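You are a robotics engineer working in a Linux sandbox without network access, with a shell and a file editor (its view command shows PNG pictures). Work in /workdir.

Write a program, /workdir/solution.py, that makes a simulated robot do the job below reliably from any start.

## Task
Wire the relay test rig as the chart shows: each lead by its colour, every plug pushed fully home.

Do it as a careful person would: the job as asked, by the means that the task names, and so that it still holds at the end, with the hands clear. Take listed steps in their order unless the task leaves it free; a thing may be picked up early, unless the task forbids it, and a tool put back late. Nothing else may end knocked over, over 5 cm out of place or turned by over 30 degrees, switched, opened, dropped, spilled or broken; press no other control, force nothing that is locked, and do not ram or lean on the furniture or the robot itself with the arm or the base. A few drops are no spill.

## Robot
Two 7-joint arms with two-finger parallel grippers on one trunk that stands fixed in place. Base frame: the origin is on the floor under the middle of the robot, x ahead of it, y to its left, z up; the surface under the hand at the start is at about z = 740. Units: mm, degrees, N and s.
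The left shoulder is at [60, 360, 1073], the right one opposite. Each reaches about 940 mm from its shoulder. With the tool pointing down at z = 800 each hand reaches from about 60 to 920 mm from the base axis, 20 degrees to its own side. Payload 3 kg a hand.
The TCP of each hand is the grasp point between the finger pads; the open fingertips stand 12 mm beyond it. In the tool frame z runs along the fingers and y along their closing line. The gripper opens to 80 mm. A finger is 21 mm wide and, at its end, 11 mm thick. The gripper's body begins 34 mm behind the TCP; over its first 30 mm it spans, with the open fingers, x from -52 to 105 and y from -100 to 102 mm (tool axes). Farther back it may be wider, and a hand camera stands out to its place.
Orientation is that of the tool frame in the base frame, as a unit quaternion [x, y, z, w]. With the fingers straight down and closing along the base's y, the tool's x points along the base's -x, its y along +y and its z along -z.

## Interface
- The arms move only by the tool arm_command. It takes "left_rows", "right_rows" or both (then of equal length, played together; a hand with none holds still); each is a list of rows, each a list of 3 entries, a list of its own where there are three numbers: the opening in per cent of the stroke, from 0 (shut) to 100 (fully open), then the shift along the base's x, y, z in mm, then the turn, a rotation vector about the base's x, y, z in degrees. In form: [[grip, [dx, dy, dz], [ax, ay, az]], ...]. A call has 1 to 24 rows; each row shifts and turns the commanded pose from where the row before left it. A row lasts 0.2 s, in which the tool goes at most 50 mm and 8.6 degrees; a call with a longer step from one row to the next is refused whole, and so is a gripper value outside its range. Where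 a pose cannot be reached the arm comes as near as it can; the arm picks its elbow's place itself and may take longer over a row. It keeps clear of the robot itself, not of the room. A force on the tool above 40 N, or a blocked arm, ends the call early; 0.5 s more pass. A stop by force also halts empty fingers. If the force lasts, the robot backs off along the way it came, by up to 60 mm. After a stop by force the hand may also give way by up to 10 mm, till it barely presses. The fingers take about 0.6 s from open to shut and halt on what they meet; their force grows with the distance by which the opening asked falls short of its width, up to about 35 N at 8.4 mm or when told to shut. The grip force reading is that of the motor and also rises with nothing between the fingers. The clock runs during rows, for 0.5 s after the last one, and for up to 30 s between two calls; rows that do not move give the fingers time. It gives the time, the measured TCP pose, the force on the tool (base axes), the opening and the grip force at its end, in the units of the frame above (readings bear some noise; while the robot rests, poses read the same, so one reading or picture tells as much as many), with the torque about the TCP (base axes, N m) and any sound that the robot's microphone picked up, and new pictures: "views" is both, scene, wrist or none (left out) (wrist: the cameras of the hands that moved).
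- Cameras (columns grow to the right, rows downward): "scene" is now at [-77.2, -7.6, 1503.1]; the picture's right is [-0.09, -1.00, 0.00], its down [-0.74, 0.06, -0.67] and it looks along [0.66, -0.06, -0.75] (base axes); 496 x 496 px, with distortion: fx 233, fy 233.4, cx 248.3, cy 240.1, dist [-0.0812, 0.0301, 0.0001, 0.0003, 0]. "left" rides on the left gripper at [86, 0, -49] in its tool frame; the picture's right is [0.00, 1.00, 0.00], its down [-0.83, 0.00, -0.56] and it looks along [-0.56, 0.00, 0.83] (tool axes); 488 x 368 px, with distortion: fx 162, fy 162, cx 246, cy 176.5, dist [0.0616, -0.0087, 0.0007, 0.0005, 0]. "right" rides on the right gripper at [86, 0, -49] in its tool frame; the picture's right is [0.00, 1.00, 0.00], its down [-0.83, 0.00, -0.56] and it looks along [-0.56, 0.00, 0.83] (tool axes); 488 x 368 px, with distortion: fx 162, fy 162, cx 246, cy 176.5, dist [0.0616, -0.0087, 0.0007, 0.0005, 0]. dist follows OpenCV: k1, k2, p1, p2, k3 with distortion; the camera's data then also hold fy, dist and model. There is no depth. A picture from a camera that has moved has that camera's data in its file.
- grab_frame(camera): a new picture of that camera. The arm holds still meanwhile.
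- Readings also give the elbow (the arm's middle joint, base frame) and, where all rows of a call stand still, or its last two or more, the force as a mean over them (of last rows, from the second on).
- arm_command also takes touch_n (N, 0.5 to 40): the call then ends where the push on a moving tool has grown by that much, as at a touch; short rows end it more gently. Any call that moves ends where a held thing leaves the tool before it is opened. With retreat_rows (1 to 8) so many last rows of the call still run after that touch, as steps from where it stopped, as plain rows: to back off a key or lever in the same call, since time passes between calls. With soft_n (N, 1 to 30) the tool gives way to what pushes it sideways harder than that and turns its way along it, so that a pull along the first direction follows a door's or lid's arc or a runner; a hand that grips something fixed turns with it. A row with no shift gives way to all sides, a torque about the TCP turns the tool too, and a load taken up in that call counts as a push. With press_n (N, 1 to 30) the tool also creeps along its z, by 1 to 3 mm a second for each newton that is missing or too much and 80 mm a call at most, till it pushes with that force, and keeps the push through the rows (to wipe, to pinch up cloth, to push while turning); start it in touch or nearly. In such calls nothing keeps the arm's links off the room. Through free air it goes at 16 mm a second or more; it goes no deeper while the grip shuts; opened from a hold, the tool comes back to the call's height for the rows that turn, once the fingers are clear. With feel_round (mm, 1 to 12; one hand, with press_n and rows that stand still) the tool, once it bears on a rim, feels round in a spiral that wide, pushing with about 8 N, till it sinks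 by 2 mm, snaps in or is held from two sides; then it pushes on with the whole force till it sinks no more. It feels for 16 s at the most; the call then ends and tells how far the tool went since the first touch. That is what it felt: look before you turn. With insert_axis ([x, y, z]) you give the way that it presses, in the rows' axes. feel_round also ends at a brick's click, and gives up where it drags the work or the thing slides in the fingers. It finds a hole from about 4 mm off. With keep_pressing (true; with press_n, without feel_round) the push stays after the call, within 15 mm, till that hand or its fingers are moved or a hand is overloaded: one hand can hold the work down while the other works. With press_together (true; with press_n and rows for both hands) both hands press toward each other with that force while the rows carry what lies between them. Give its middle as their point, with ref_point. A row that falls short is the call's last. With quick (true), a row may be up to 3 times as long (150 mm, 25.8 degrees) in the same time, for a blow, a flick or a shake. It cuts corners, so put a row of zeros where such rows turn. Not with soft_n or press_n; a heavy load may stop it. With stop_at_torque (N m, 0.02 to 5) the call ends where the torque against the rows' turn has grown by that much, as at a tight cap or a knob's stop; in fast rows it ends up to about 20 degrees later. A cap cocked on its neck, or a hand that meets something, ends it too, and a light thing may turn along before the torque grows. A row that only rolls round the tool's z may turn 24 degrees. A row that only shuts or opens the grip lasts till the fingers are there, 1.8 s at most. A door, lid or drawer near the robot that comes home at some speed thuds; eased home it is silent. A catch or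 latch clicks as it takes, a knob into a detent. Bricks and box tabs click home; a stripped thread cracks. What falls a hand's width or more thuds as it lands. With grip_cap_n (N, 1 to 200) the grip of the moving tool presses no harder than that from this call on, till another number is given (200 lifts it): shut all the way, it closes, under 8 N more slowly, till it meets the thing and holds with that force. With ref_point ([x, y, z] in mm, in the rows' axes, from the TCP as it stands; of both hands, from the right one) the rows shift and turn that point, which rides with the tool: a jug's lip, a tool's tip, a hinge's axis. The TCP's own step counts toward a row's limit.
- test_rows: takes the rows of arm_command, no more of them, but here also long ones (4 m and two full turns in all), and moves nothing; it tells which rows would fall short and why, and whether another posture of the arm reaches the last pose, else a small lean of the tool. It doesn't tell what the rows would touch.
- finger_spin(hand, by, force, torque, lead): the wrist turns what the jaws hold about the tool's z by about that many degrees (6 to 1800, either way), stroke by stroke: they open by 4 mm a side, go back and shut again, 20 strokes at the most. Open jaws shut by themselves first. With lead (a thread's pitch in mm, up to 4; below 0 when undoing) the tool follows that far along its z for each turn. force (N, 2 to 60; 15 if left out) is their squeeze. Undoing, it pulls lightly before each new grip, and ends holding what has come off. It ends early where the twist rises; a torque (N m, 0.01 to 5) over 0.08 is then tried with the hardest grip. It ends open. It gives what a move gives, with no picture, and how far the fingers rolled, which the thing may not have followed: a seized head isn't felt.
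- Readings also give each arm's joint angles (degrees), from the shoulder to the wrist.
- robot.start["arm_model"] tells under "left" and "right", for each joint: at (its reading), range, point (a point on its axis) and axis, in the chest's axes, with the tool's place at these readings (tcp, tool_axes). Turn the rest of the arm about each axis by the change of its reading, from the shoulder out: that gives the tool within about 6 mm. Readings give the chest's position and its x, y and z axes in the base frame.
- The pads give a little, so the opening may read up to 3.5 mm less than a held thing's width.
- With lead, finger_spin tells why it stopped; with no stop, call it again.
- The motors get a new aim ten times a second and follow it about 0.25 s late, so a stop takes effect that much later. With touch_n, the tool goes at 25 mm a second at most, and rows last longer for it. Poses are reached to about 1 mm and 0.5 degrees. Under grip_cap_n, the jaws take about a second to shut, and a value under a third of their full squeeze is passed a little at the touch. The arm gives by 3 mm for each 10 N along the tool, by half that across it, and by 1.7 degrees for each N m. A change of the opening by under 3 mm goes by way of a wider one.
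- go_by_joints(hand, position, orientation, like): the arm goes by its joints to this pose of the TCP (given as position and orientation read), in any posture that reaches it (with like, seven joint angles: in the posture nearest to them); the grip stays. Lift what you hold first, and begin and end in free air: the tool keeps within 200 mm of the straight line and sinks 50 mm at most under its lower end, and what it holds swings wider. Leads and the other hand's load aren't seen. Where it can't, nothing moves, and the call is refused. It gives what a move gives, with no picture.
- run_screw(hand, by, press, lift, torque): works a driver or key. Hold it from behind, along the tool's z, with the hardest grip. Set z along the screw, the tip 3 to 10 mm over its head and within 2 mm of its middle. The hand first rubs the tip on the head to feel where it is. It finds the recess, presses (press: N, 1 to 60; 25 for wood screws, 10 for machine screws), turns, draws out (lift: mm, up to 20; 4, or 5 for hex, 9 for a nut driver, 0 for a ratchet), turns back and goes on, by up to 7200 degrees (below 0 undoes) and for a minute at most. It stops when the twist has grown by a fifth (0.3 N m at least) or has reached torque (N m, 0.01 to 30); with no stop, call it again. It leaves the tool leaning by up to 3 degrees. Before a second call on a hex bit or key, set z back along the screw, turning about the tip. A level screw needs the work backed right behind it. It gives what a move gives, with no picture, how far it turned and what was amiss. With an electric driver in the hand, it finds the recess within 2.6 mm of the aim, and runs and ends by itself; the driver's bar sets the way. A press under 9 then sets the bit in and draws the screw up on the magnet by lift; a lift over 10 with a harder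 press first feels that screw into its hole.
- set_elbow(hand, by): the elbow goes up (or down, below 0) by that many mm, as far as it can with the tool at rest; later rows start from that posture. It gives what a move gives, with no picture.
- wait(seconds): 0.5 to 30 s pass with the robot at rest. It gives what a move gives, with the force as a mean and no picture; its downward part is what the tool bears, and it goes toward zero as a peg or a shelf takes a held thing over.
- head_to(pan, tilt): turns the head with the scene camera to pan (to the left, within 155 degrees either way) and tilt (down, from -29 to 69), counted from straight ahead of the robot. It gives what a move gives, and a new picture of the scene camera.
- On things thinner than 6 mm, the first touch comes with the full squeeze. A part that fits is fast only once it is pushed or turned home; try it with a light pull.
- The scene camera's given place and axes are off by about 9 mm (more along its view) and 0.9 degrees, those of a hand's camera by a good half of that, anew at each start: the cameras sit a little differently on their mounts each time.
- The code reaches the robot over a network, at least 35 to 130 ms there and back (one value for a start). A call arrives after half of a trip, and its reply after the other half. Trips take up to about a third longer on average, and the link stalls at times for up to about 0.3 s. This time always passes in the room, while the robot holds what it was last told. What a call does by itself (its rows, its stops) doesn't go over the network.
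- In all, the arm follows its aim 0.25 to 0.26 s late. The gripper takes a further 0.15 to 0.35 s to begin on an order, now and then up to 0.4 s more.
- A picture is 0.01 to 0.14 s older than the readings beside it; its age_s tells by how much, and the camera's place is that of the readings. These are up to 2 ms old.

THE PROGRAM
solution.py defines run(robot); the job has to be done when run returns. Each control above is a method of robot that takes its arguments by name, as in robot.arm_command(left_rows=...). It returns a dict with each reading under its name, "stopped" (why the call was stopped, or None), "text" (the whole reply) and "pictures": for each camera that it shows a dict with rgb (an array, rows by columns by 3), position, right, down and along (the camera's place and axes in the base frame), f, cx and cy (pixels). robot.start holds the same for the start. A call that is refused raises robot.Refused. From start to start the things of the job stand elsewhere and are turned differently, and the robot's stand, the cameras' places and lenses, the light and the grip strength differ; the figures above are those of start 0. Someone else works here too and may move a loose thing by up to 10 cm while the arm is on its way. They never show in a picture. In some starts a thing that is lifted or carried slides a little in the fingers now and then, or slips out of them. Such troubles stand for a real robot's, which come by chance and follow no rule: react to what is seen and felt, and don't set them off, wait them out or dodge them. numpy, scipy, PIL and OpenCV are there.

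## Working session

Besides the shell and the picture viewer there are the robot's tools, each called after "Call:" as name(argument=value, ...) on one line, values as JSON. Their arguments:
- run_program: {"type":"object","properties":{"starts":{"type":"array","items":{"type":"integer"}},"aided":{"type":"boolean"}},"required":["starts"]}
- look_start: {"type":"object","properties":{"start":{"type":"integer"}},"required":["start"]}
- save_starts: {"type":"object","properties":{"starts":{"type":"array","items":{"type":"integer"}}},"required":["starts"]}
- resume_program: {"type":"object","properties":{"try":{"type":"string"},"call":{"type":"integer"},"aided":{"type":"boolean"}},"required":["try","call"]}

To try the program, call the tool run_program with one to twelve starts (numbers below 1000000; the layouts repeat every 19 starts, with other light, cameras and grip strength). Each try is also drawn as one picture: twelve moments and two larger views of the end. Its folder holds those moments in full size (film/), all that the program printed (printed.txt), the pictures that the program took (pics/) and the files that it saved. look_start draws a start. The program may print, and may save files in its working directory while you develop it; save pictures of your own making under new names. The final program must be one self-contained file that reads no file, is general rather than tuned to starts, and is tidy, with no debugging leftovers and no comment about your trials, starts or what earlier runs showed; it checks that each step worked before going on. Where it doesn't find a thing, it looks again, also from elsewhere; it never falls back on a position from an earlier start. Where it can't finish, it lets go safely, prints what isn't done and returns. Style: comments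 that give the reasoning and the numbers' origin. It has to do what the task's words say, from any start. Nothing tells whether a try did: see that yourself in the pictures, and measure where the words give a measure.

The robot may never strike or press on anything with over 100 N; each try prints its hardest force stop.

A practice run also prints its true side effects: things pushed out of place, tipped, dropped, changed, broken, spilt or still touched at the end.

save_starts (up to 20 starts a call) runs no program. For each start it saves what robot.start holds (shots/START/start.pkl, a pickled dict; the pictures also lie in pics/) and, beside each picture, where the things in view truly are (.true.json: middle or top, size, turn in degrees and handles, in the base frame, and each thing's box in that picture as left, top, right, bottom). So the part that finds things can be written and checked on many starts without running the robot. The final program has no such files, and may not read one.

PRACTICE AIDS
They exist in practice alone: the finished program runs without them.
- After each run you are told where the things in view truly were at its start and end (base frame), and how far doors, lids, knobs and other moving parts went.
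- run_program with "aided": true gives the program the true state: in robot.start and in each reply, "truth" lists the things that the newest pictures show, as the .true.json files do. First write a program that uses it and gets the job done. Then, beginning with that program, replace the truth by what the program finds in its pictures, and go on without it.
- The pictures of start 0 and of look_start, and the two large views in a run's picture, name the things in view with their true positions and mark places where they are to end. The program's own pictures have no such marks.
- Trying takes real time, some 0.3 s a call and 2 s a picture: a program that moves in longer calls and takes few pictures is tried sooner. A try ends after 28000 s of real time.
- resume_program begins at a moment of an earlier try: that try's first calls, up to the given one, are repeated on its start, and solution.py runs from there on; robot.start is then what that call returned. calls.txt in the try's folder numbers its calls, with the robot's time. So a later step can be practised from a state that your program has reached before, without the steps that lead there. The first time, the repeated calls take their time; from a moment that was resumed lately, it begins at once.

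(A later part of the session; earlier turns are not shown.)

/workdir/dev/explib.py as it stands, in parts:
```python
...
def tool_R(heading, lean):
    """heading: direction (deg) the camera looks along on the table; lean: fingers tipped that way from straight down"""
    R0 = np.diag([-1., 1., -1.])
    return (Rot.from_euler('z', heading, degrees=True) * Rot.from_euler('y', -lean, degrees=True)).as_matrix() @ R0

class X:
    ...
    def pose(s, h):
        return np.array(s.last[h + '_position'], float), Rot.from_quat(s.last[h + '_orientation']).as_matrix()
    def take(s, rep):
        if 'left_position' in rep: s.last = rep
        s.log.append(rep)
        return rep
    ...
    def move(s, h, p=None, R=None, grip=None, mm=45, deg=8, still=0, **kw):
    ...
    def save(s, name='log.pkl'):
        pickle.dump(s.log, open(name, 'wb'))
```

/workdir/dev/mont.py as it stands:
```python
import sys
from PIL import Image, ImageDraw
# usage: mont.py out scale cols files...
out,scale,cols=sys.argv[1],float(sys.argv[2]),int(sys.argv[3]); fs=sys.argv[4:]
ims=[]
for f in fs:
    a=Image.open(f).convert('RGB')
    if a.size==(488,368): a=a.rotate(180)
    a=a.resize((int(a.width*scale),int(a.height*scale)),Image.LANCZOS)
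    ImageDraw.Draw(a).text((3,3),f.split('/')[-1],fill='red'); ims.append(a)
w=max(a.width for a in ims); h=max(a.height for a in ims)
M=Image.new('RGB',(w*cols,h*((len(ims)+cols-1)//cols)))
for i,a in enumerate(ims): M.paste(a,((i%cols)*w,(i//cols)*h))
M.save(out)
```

View /workdir/tmp/a.png

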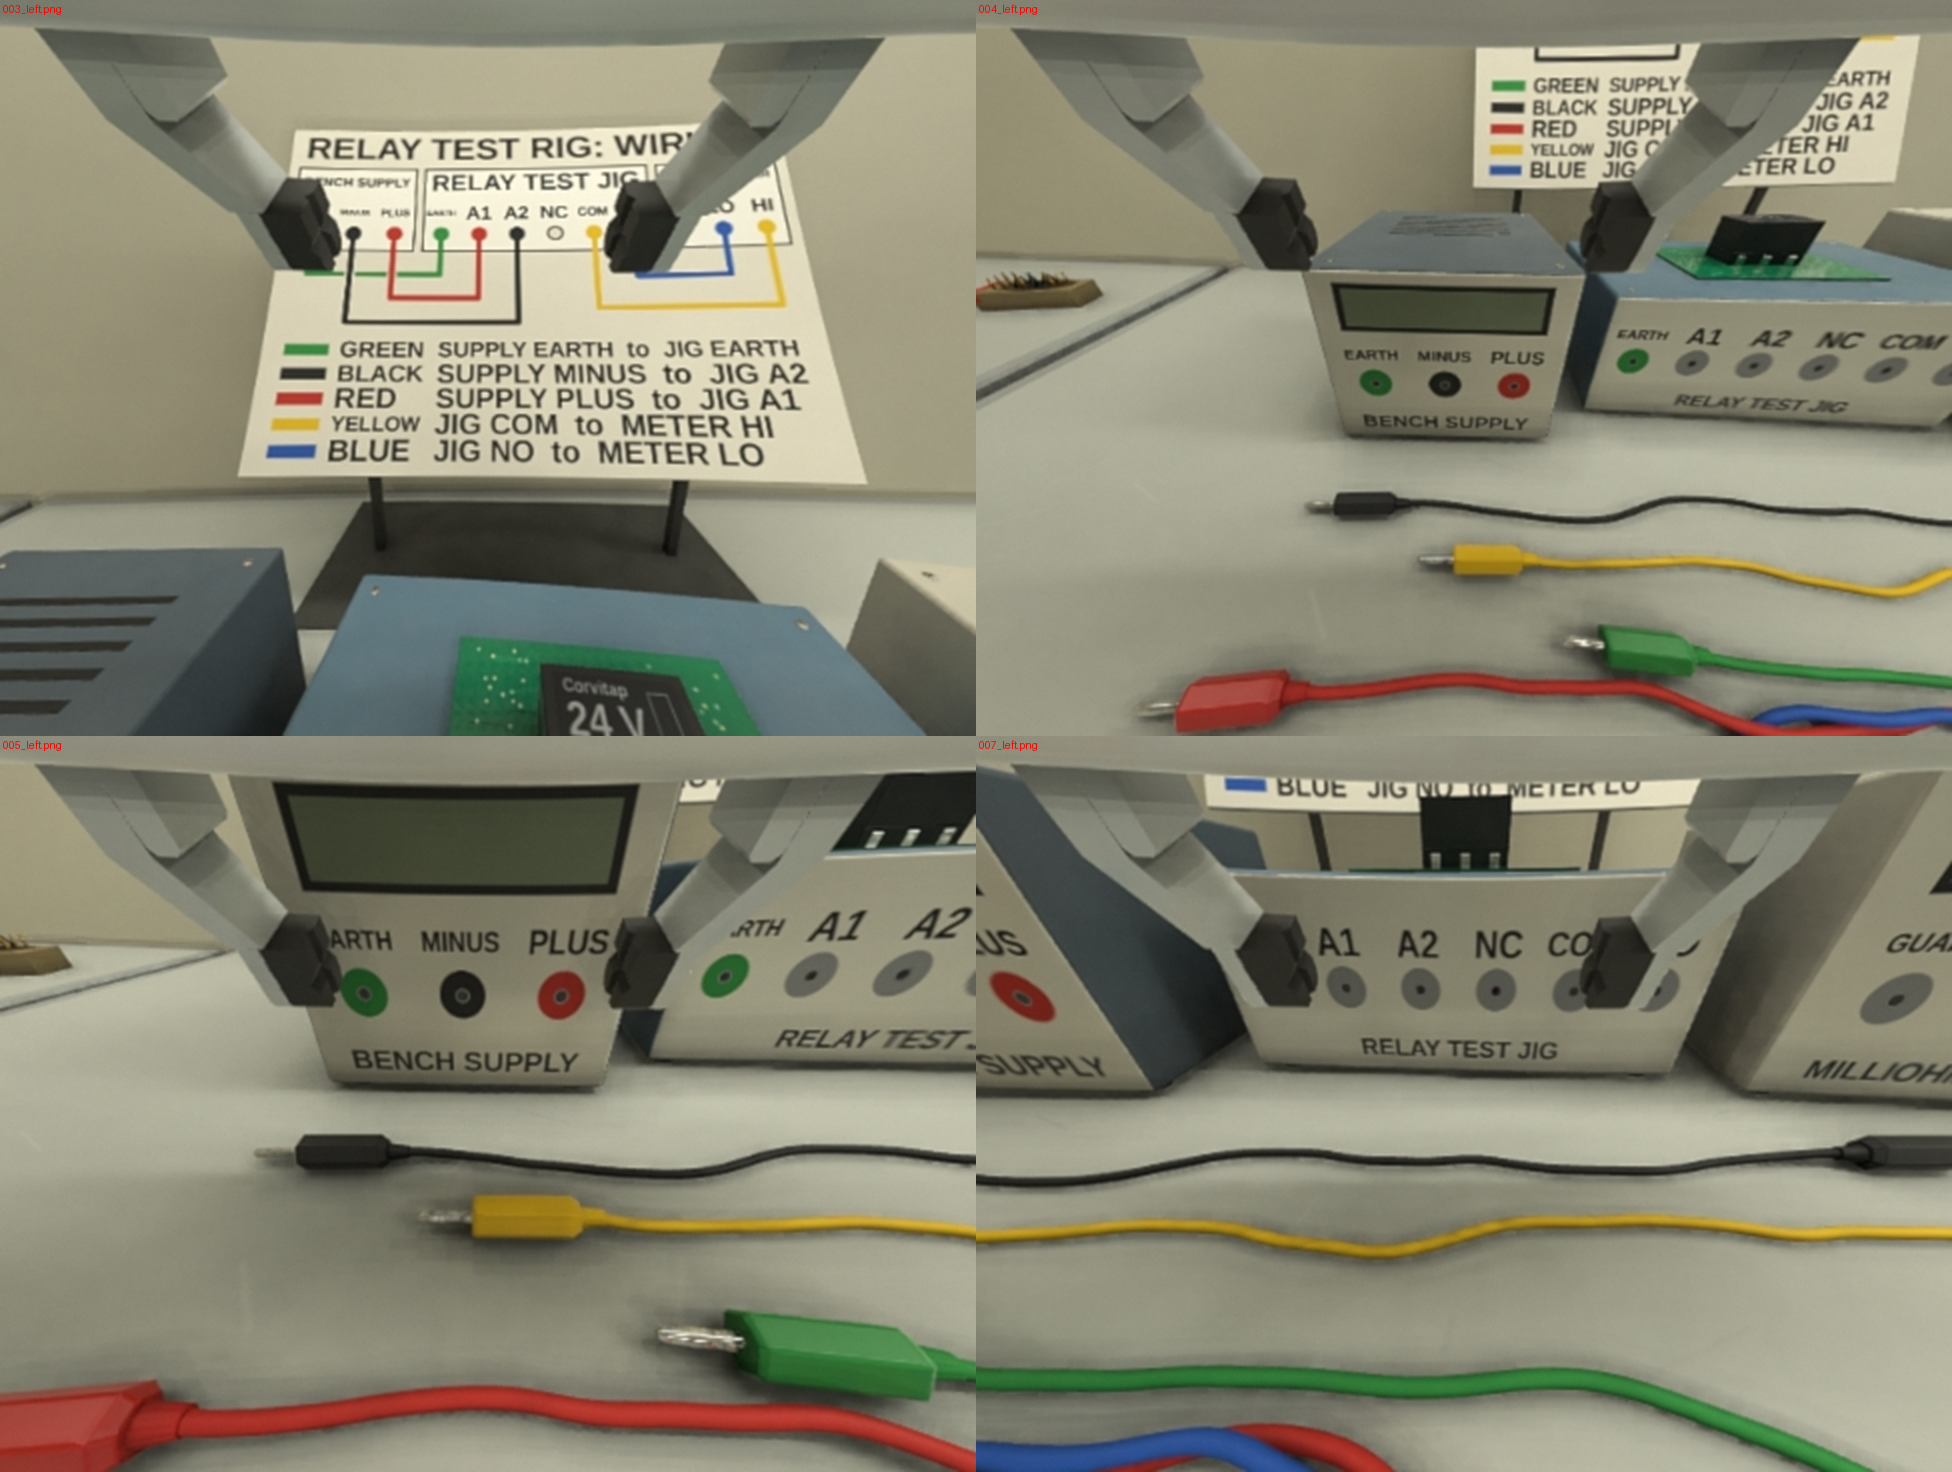

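View /workdir/tmp/b.png

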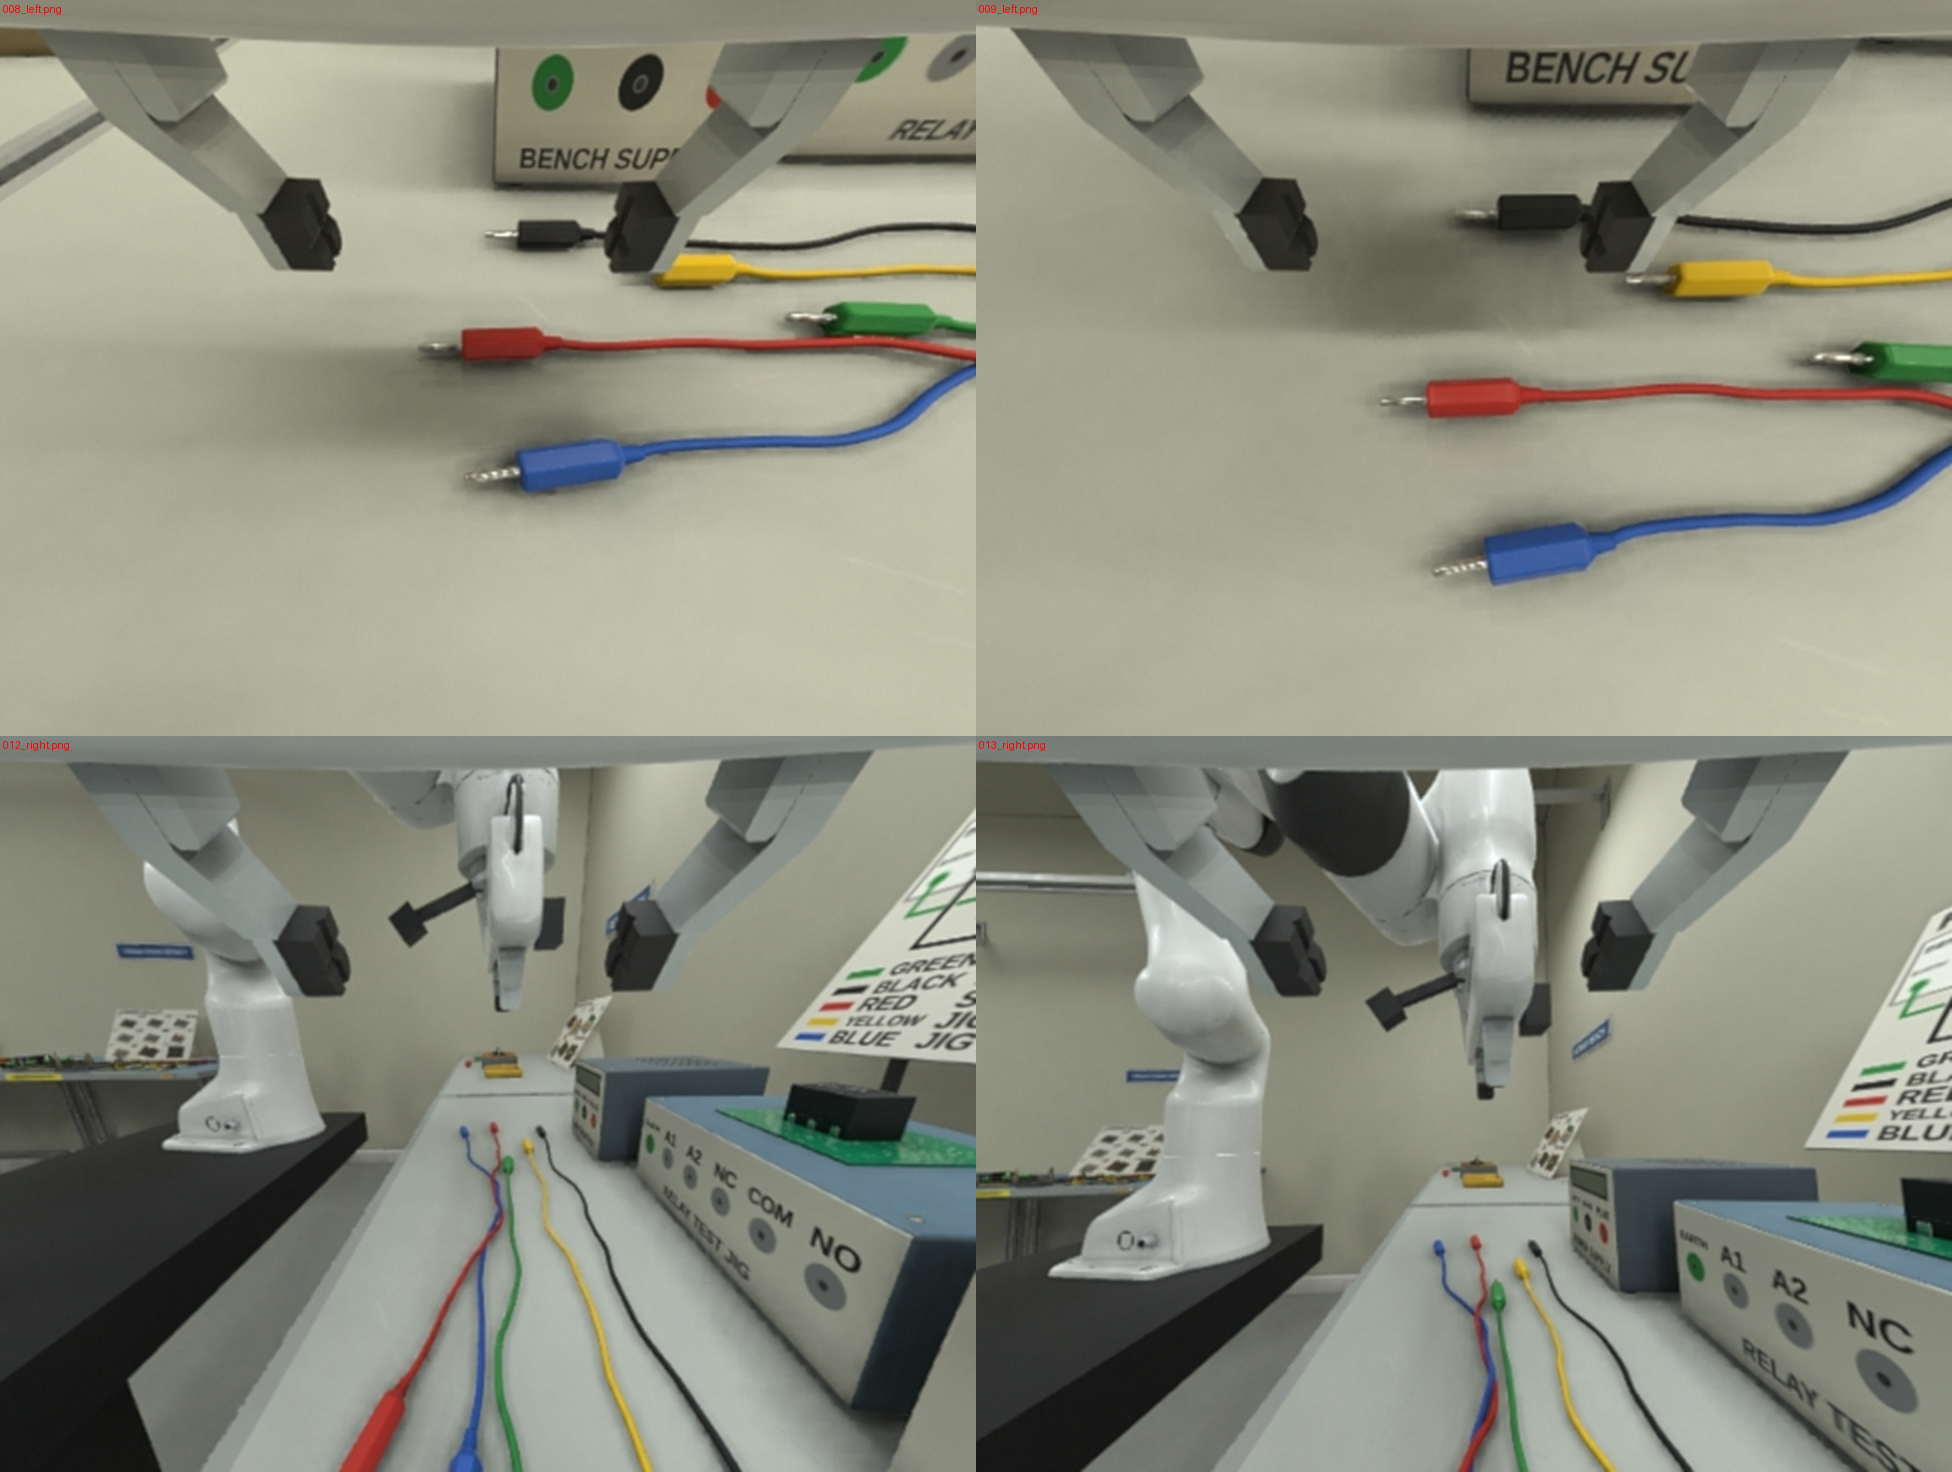

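```bash
cd /workdir/dev && cat > e2.py <<'E'
def run(robot):
    x = X(robot); t0=time.time()
    x.move('left', [450,100,1000], tool_R(-90,0), grip=15)
    r = x.move('right', [450,-130,1030], tool_R(90,25), views='wrist', still=2)
    x.move('left', [450,100,1000], tool_R(0,0), grip=15)
    r = x.move('right', [450,-60,1060], tool_R(90,25), views='wrist', still=2)
    r = x.move('right', [480,-60,1060], tool_R(90,25), views='wrist', still=2)
    x.move('left', [450,100,1000], tool_R(90,0), grip=15)
    r = x.move('right', [450,-130,1030], tool_R(90,25), views='wrist', still=2)
    x.move('left', [450,450,1100], tool_R(0,0))
    x.move('right', [450,-420,900], tool_R(90,0), grip=15)
    for hd, leans in [(90,[0,15,25,30,35,45]),(-90,[0,-30,-40,-45,-50,-60])]:
        x.move('right', [450,-420,900], tool_R(90,0))
        if hd<0:
            x.move('right', [450,-420,900], tool_R(0,0)); x.move('right', [450,-420,900], tool_R(-90,0))
        for l in leans:
            x.move('right', [450,-420,830], tool_R(hd,l))
            x.move('right', [450,-420,790 if l>30 or l<-50 else 775], tool_R(hd,l), still=2)
            r = x.move('right', [450,-420,745], tool_R(hd,l), mm=2, touch_n=3)
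            r = x.take(robot.wait(seconds=0.5))
            p,R = x.pose('right')
            print(hd,l,'z',p[2]-740,'lean',np.degrees(np.arcsin(R[2,0])), r['right_force'], r['right_torque'], r['right_joint angles'])
            x.move('right', [450,-420,830], tool_R(hd,l))
    x.save()
E
cat explib.py e2.py > ../solution.py
```

```text
(no output)
```

Call:
run_program(starts=[0], aided=true)

```text
start 0: the program ran to its end; ended at 120 s after 73 calls; force stops 0; side effects: none; picture: runs/004_start0/film.png
truly, at the start (base frame, mm): red test lead middle [428.0, 120.0, 744.0]; red banana plug middle [442.0, 355.0, 746.0], turned -1.0 degrees; red banana plug middle [369.0, -106.0, 746.0], turned -29.0 degrees; blue test lead middle [420.0, 104.0, 743.0]; blue banana plug middle [389.0, 334.0, 746.0], turned 8.0 degrees; blue banana plug middle [411.0, -130.0, 746.0], turned 175.0 degrees; green test lead middle [440.0, -40.0, 742.0]; green banana plug middle [456.0, 196.0, 746.0], turned -159.0 degrees; green banana plug middle [423.0, -277.0, 746.0], turned 144.0 degrees; yellow test lead middle [490.0, 22.0, 742.0]; yellow banana plug middle [490.0, 259.0, 746.0], turned -153.0 degrees; yellow banana plug middle [489.0, -215.0, 746.0], turned 130.0 degrees; black test lead middle [522.0, 90.0, 742.0]; black banana plug middle [521.0, 327.0, 746.0], turned -20.0 degrees; black banana plug middle [524.0, -147.0, 746.0], turned 13.0 degrees; bench supply middle [673.0, 270.0, 802.0], turned -92.0 degrees
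truly, at the end (base frame, mm): red test lead middle [428.0, 120.0, 744.0]; red banana plug middle [442.0, 355.0, 746.0], turned -1.0 degrees; red banana plug middle [369.0, -106.0, 746.0], turned -29.0 degrees; blue test lead middle [420.0, 104.0, 743.0]; blue banana plug middle [389.0, 334.0, 746.0], turned 8.0 degrees; blue banana plug middle [411.0, -130.0, 746.0], turned 175.0 degrees; green test lead middle [440.0, -40.0, 742.0]; green banana plug middle [456.0, 196.0, 746.0], turned -159.0 degrees; green banana plug middle [423.0, -277.0, 746.0], turned 144.0 degrees; yellow test lead middle [490.0, 22.0, 742.0]; yellow banana plug middle [490.0, 259.0, 746.0], turned -153.0 degrees; yellow banana plug middle [489.0, -215.0, 746.0], turned 130.0 degrees; black test lead middle [522.0, 90.0, 742.0]; black banana plug middle [521.0, 327.0, 746.0], turned -20.0 degrees; black banana plug middle [524.0, -147.0, 746.0], turned 13.0 degrees; milliohm meter middle [658.0, -204.0, 802.0], turned -97.0 degrees
7412822 [-0.3, -0.4, 1.0] [-0.05, -0.01, 0.01] [-8.6, 23.4, -5.7, 143.4, 59.2, 37.4, -159.7]
STOPPED stopped in row 19 (right hand): the force on the tool changed by as much as was asked; the commanded pose now lies on the row's line, as far along as the tool got
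90 35 z 15.899999999999977 lean -34.89662548006751 [-0.4, -1.0, 0.7] [-0.02, 0.0, -0.04] [-10.9, 24.5, -5.8, 141.9, 59.8, 42.5, -161.5]
STOPPED stopped in row 10 (right hand): the force on the tool changed by as much as was asked; the commanded pose now lies on the row's line, as far along as the tool got
90 45 z 32.60000000000002 lean -44.97179844053254 [-0.6, 0.3, 0.4] [-0.01, 0.04, 0.02] [-15.0, 24.9, -7.1, 139.3, 58.2, 54.8, -163.2]
STOPPED stopped in row 14 (right hand): the force on the tool changed by as much as was asked; the commanded pose now lies on the row's line, as far along as the tool got
-90 0 z 12.100000000000023 lean 0.08092610748498993 [0.3, 0.7, 0.4] [0.01, 0.01, 0.02] [-14.7, 22.0, 3.0, 153.7, -13.0, 4.4, 91.0]
STOPPED stopped in row 12 (right hand): the force on the tool changed by as much as was asked; the commanded pose now lies on the row's line, as far along as the tool got
-90 -30 z 15.799999999999955 lean 30.33235965319178 [-0.2, 0.7, 0.8] [0.03, 0.01, 0.01] [-37.2, 24.6, 20.6, 145.0, 45.1, 29.3, 29.5]
STOPPED stopped in row 12 (right hand): the force on the tool changed by as much as was asked; the commanded pose now lies on the row's line, as far along as the tool got
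-90 -40 z 16.0 lean 40.02172413457109 [-0.6, 1.3, 0.5] [0.01, 0.0, 0.02] [-39.0, 27.0, 18.0, 141.2, 48.2, 40.0, 23.8]
STOPPED stopped in row 12 (right hand): the force on the tool changed by as much as was asked; the commanded pose now lies on the row's line, as far along as the tool got
-90 -45 z 16.0 lean 45.077723207960055 [-0.6, 0.4, 0.4] [0.01, 0.01, -0.05] [-39.7, 28.6, 16.7, 139.5, 49.6, 45.4, 21.1]
STOPPED stopped in row 11 (right hand): the force on the tool changed by as much as was asked; the commanded pose now lies on the row's line, as far along as the tool got
-90 -50 z 15.700000000000045 lean 50.04812785249983 [-0.4, 0.0, 0.5] [0.03, -0.01, -0.01] [-40.2, 30.7, 14.9, 137.0, 49.2, 51.3, 19.8]
STOPPED stopped in row 16 (right hand): the force on the tool changed by as much as was asked; the commanded pose now lies on the row's line, as far along as the tool got
-90 -60 z 22.700000000000045 lean 60.02267697427551 [0.1, 0.2, 0.9] [-0.02, 0.0, 0.0] [-42.2, 34.0, 13.6, 133.5, 49.9, 61.6, 17.4]
```

```bash
cd /workdir; grep -v STOPPED runs/004_start0/printed.txt | cut -c1-110; ls runs/004_start0/pics | grep png; P=runs/004_start0/pics; python3 dev/mont.py tmp/a.png 2 2 $(ls $P/*right.png | tail -4)
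```

```text
90 0 z 11.799999999999955 lean 0.0 [-0.1, 0.0, 0.1] [0.0, 0.02, 0.03] [0.8, 22.2, -4.9, 153.0, 20.1, 5.4, -113
90 15 z 14.299999999999955 lean -14.78257950227759 [0.0, 0.3, 0.3] [0.02, 0.02, -0.02] [-3.1, 21.9, -3.5, 147.
90 25 z 15.5 lean -25.066437522351553 [-0.4, 0.8, 0.5] [0.04, -0.01, -0.02] [-6.3, 22.9, -5.6, 144.1, 57.8, 32
90 30 z 15.600000000000023 lean -30.07625287412822 [-0.3, -0.4, 1.0] [-0.05, -0.01, 0.01] [-8.6, 23.4, -5.7, 1
90 35 z 15.899999999999977 lean -34.89662548006751 [-0.4, -1.0, 0.7] [-0.02, 0.0, -0.04] [-10.9, 24.5, -5.8, 1
90 45 z 32.60000000000002 lean -44.97179844053254 [-0.6, 0.3, 0.4] [-0.01, 0.04, 0.02] [-15.0, 24.9, -7.1, 139
-90 0 z 12.100000000000023 lean 0.08092610748498993 [0.3, 0.7, 0.4] [0.01, 0.01, 0.02] [-14.7, 22.0, 3.0, 153.
-90 -30 z 15.799999999999955 lean 30.33235965319178 [-0.2, 0.7, 0.8] [0.03, 0.01, 0.01] [-37.2, 24.6, 20.6, 14
-90 -40 z 16.0 lean 40.02172413457109 [-0.6, 1.3, 0.5] [0.01, 0.0, 0.02] [-39.0, 27.0, 18.0, 141.2, 48.2, 40.0
-90 -45 z 16.0 lean 45.077723207960055 [-0.6, 0.4, 0.4] [0.01, 0.01, -0.05] [-39.7, 28.6, 16.7, 139.5, 49.6, 4
-90 -50 z 15.700000000000045 lean 50.04812785249983 [-0.4, 0.0, 0.5] [0.03, -0.01, -0.01] [-40.2, 30.7, 14.9, 
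-90 -60 z 22.700000000000045 lean 60.02267697427551 [0.1, 0.2, 0.9] [-0.02, 0.0, 0.0] [-42.2, 34.0, 13.6, 133.
000_left.png
000_right.png
000_scene.png
002_right.png
005_right.png
006_right.png
009_right.png
```

View /workdir/tmp/a.png

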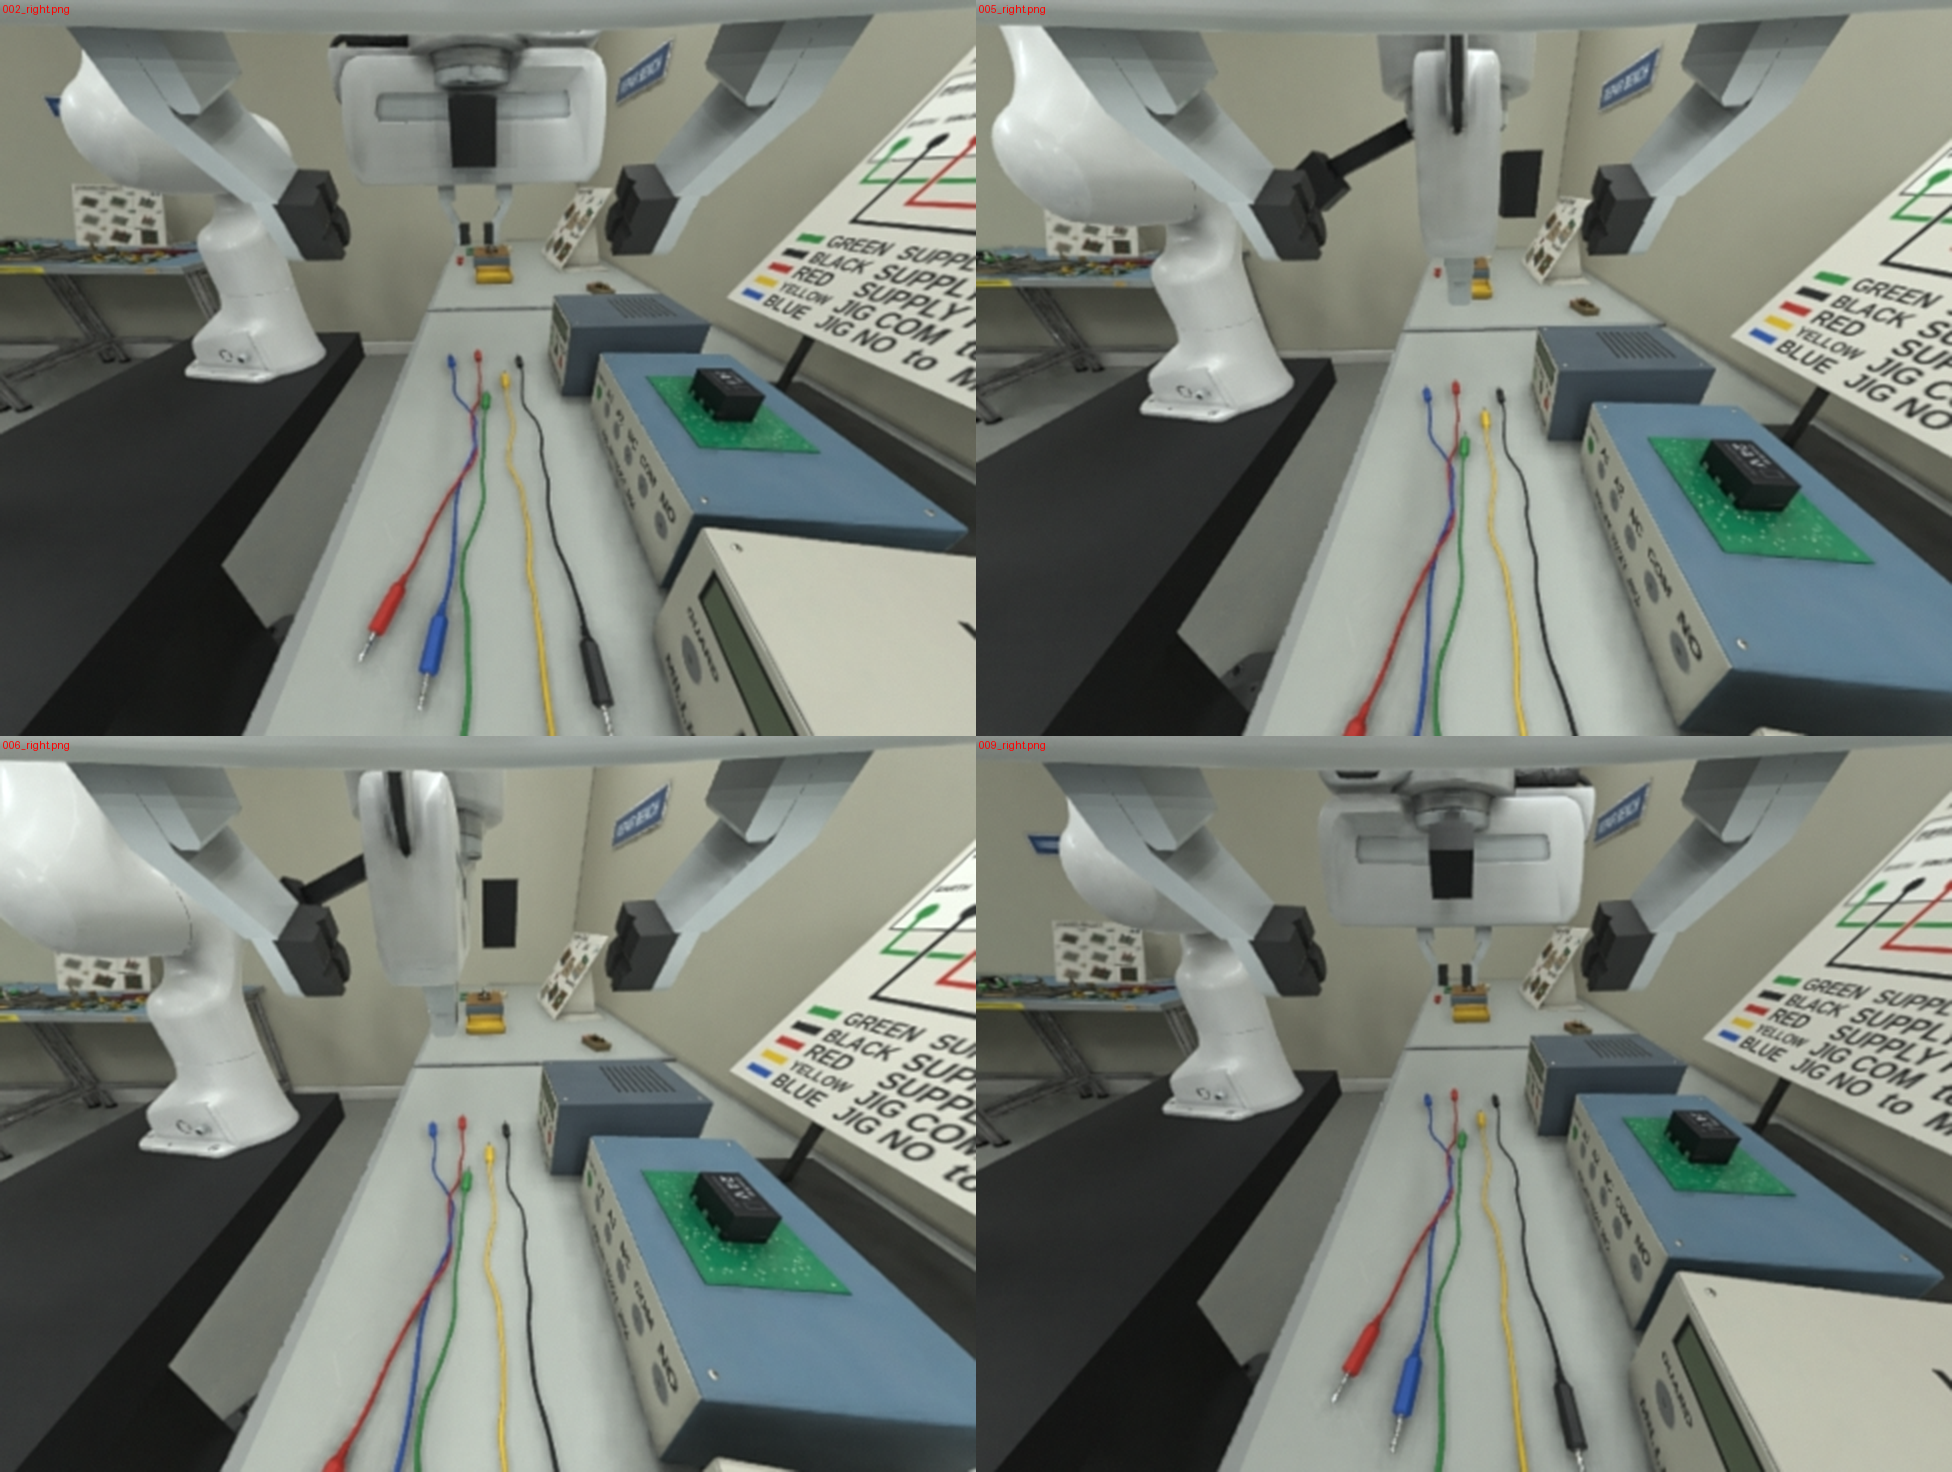

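```bash
cd /workdir/dev && cat > cam.py <<'E'
import numpy as np, cv2, json, pickle
def K(p): return np.array([[p['f'],0,p['cx']],[0,p.get('fy',p['f']),p['cy']],[0,0,1.]])
def Rm(p): return np.array([p['right'],p['down'],p['along']],float)
def proj(p,X):
    X=np.atleast_2d(np.array(X,float)); c=(X-np.array(p['position']))@Rm(p).T
    return cv2.projectPoints(c,np.zeros(3),np.zeros(3),K(p),np.array(p['dist'],float))[0].reshape(-1,2)
def rays(p,uv):
    n=cv2.undistortPointsIter(np.array(uv,float).reshape(-1,1,2),K(p),np.array(p['dist'],float),None,None,(3,50,1e-9)).reshape(-1,2)
    d=np.c_[n,np.ones(len(n))]@Rm(p); return d/np.linalg.norm(d,axis=1)[:,None]
def tri(obs):
    A=np.zeros((3,3));b=np.zeros(3)
    for p,uv in obs:
        d=rays(p,[uv])[0];M=np.eye(3)-np.outer(d,d);A+=M;b+=M@np.array(p['position'])
    return np.linalg.solve(A,b)
def load(path):
    p=json.load(open(path.replace('.png','.json'))); p['rgb']=cv2.imread(path)[:,:,::-1].copy(); return p
def ortho(p,O,U,V,w,h,res):
    u,v=np.meshgrid(np.arange(w)*res,np.arange(h)*res)
    X=np.array(O)+u[...,None]*np.array(U)+v[...,None]*np.array(V)
    uv=proj(p,X.reshape(-1,3)).reshape(h,w,2).astype(np.float32)
    return cv2.remap(p['rgb'],uv[...,0],uv[...,1],cv2.INTER_CUBIC)
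E
cat > t1.py <<'E'
from cam import *
P='../runs/003_start0/pics/'
a,b,c,d=[load(P+f'{i:03d}_left.png') for i in (4,5,7,8)]
def px(x,y): return (487-((x%976)/2-0.25),367-((y%736)/2-0.25))
for n,o in [('E',[(a,px(1376,382)),(b,px(364,993)),(d,px(552,84))]),('M',[(a,px(1444,384)),(b,px(462,995)),(d,px(640,83))]),('P',[(a,px(1514,386)),(b,px(561,996)),(c,px(22,998))]),
 ('jE',[(a,px(1633,361)),(b,px(725,975))]),('A1',[(a,px(1692,363)),(b,px(811,975)),(c,px(1346,988))]),('A2',[(a,px(1754,365)),(b,px(903,974)),(c,px(1420,989))]),('NC',[(a,px(1818,367)),(c,px(1496,991))]),('COM',[(a,px(1886,370)),(c,px(1574,991))])]:
    X=tri(o);print(n,X.round(1),[ (proj(p,X)[0]-uv).round(1) for p,uv in o])
im=ortho(d,[480,400,746],[0,-1,0],[-1,0,0],1000,1000,0.12)
im2=cv2.resize(d['rgb'][::-1,::-1][70:150,110:190],None,fx=12.5,fy=12.5,interpolation=cv2.INTER_CUBIC)
cv2.imwrite('../tmp/a.png',np.hstack([im,im2])[:,:,::-1])
E
python3 t1.py
```

```text
E [577.6 321.4 793. ] [array([-0.1, -0.6]), array([-0.2,  1.5]), array([ 0.6, -0.8])]
M [575.8 276.8 793.1] [array([-0.3, -0.5]), array([-0.1,  1.6]), array([ 0.9, -1.1])]
P [570.1 233.1 794.3] [array([ 0.5, -1.5]), array([-0.3,  2. ]), array([-1.5,  0.2])]
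jE [610.8 139.5 790.3] [array([0.1, 0. ]), array([-0.2, -0. ])]
A1 [605.9 101.2 791.2] [array([ 0.3, -0.2]), array([-0.6,  1.1]), array([-0.2, -0.7])]
A2 [603.4  61.2 791.2] [array([ 0.2, -0.2]), array([-0.8,  1.5]), array([-0.1, -1.1])]
NC [601.7  20.7 791.2] [array([-0.2,  0.2]), array([ 0.1, -0.3])]
COM [598.7 -19.5 791. ] [array([-0.4,  0.4]), array([ 0.3, -0.6])]
```

View /workdir/tmp/a.png

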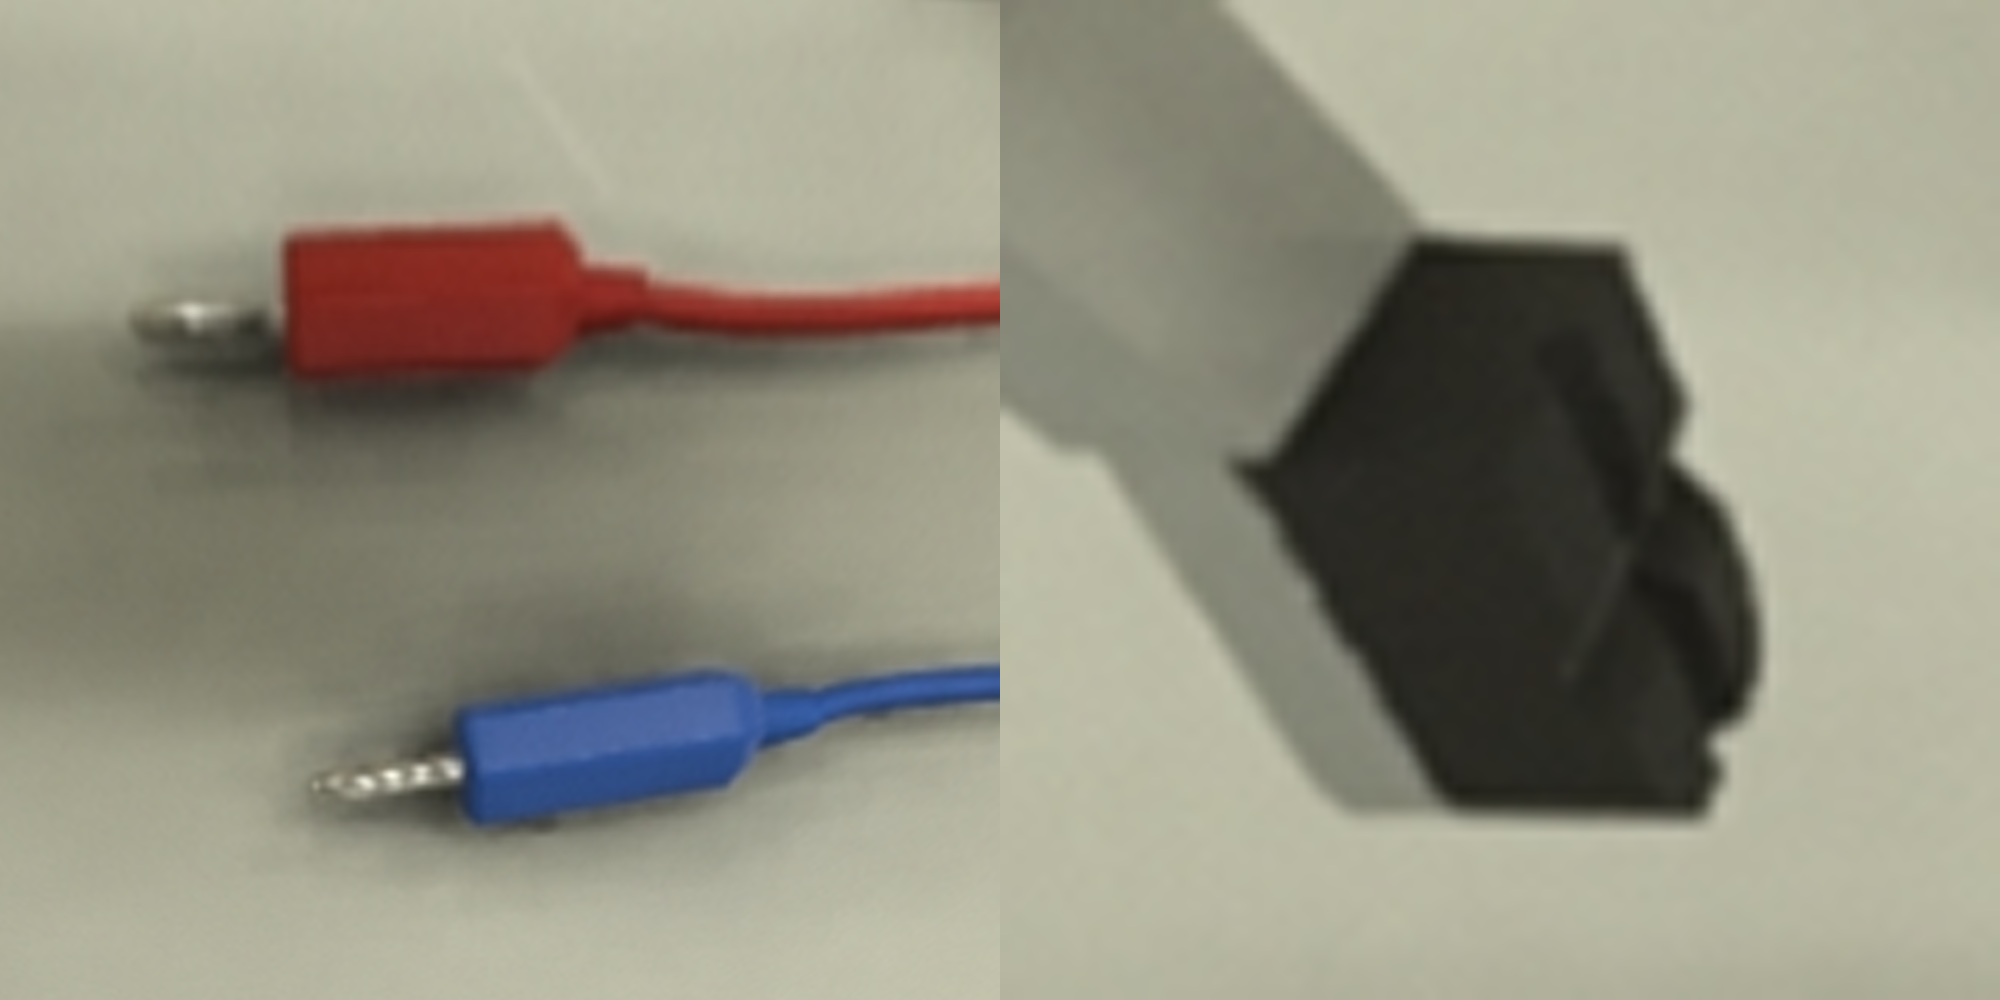

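```bash
cd /workdir/dev && cat >> explib.py <<'E'

def show(r, h, tag=''):
    print(tag, 't', r['time'], r[h+'_position'], 'F', r[h+'_force'], 'T', r[h+'_torque'], 'w', r[h+'_grip_width'], r[h+'_finger_force'], 'q', np.round(r[h+'_joint angles']).astype(int).tolist(), '|', r['stopped'], [ (k,v) for k,v in r.items() if k not in ('text','pictures','truth','stopped','time') and not k.startswith(('left','right','chest','head'))])
def plugs(r, col):
    return [t for t in r.get('truth', []) if t['name'].startswith(col)]
def hv(h): return np.array([np.cos(np.radians(h)), np.sin(np.radians(h)), 0])
E
cat > e3.py <<'E'
def job(x, robot, h, col, c, hd, sock, shd, lean, fwd):
    RR = (lambda a: tool_R(a+180,-lean)) if fwd else (lambda a: tool_R(a,lean))
    g = np.array(c,float) + hv(hd)*(8-23); g[2]=756.6
    x.move(h, g+[0,0,120], RR(hd), grip=40, still=2)
    r=x.move(h, g+[0,0,30], RR(hd), still=3, views='wrist'); show(r,h,'above')
    r=x.move(h, g, RR(hd), mm=10, still=3, views='wrist'); show(r,h,'down')
    r=x.move(h, grip=0, still=2, views='wrist'); show(r,h,'grip'); print(plugs(r,col))
    r=x.move(h, g+[0,0,60], RR(hd), mm=20, still=2, views='wrist'); show(r,h,'lift'); print(plugs(r,col))
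    s=np.array(sock,float)+[0,0,10.3]
    r=x.move(h, s-hv(shd)*100, RR(shd), still=2, views='wrist'); show(r,h,'pre'); print(plugs(r,col))
    r=x.move(h, s-hv(shd)*50, RR(shd), mm=20, still=3, views='wrist'); show(r,h,'near'); print(plugs(r,col))
    r=x.move(h, s-hv(shd)*30, RR(shd), mm=2, touch_n=3, views='wrist'); show(r,h,'touch'); print(plugs(r,col))
    r=x.take(robot.arm_command(**{h+'_rows':[[0,[0,0,0],[0,0,0]]]*5}, press_n=15, feel_round=5, insert_axis=hv(shd).tolist(), views='wrist')); show(r,h,'feel'); print(r['text'][-600:]); print(plugs(r,col), plugs(r,'bench'), plugs(r,'mill'))
    for i in range(4):
        p,R=x.pose(h)
        r=x.take(robot.arm_command(**{h+'_rows':[[0,(hv(shd)*1.5).tolist(),[0,0,0]]]*2+[[0,[0,0,0],[0,0,0]]]*2}, touch_n=20)); show(r,h,'push')
        if r['stopped']: break
    r=x.move(h, grip=30, still=2, views='wrist'); show(r,h,'open'); print(plugs(r,col), plugs(r,'bench'), plugs(r,'mill'))
    p,R=x.pose(h)
    r=x.move(h, p-hv(shd)*30+[0,0,50], still=2, views='wrist'); show(r,h,'back'); print(plugs(r,col))
    r=x.move(h, p-hv(shd)*100+[0,0,200], still=2, views='both')
def run(robot):
    x = X(robot); t0=time.time()
    x.move('right', [450,-450,1100], tool_R(0,0))
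    job(x, robot, 'left', 'black', [521,327,746], 91, [578,273.3,790], -2, 33, False)
    x.move('left', [450,450,1100], tool_R(0,0))
    x.move('right', [490,-215,1000], tool_R(90,0))
    n=hv(-7); u=hv(83)
    job(x, robot, 'right', 'yellow', [489,-215,746], -90, np.array([658,-204,790])-95*n, -7, 42, True)
    x.save()
E
cat explib.py e3.py > ../solution.py
```

```text
(no output)
```

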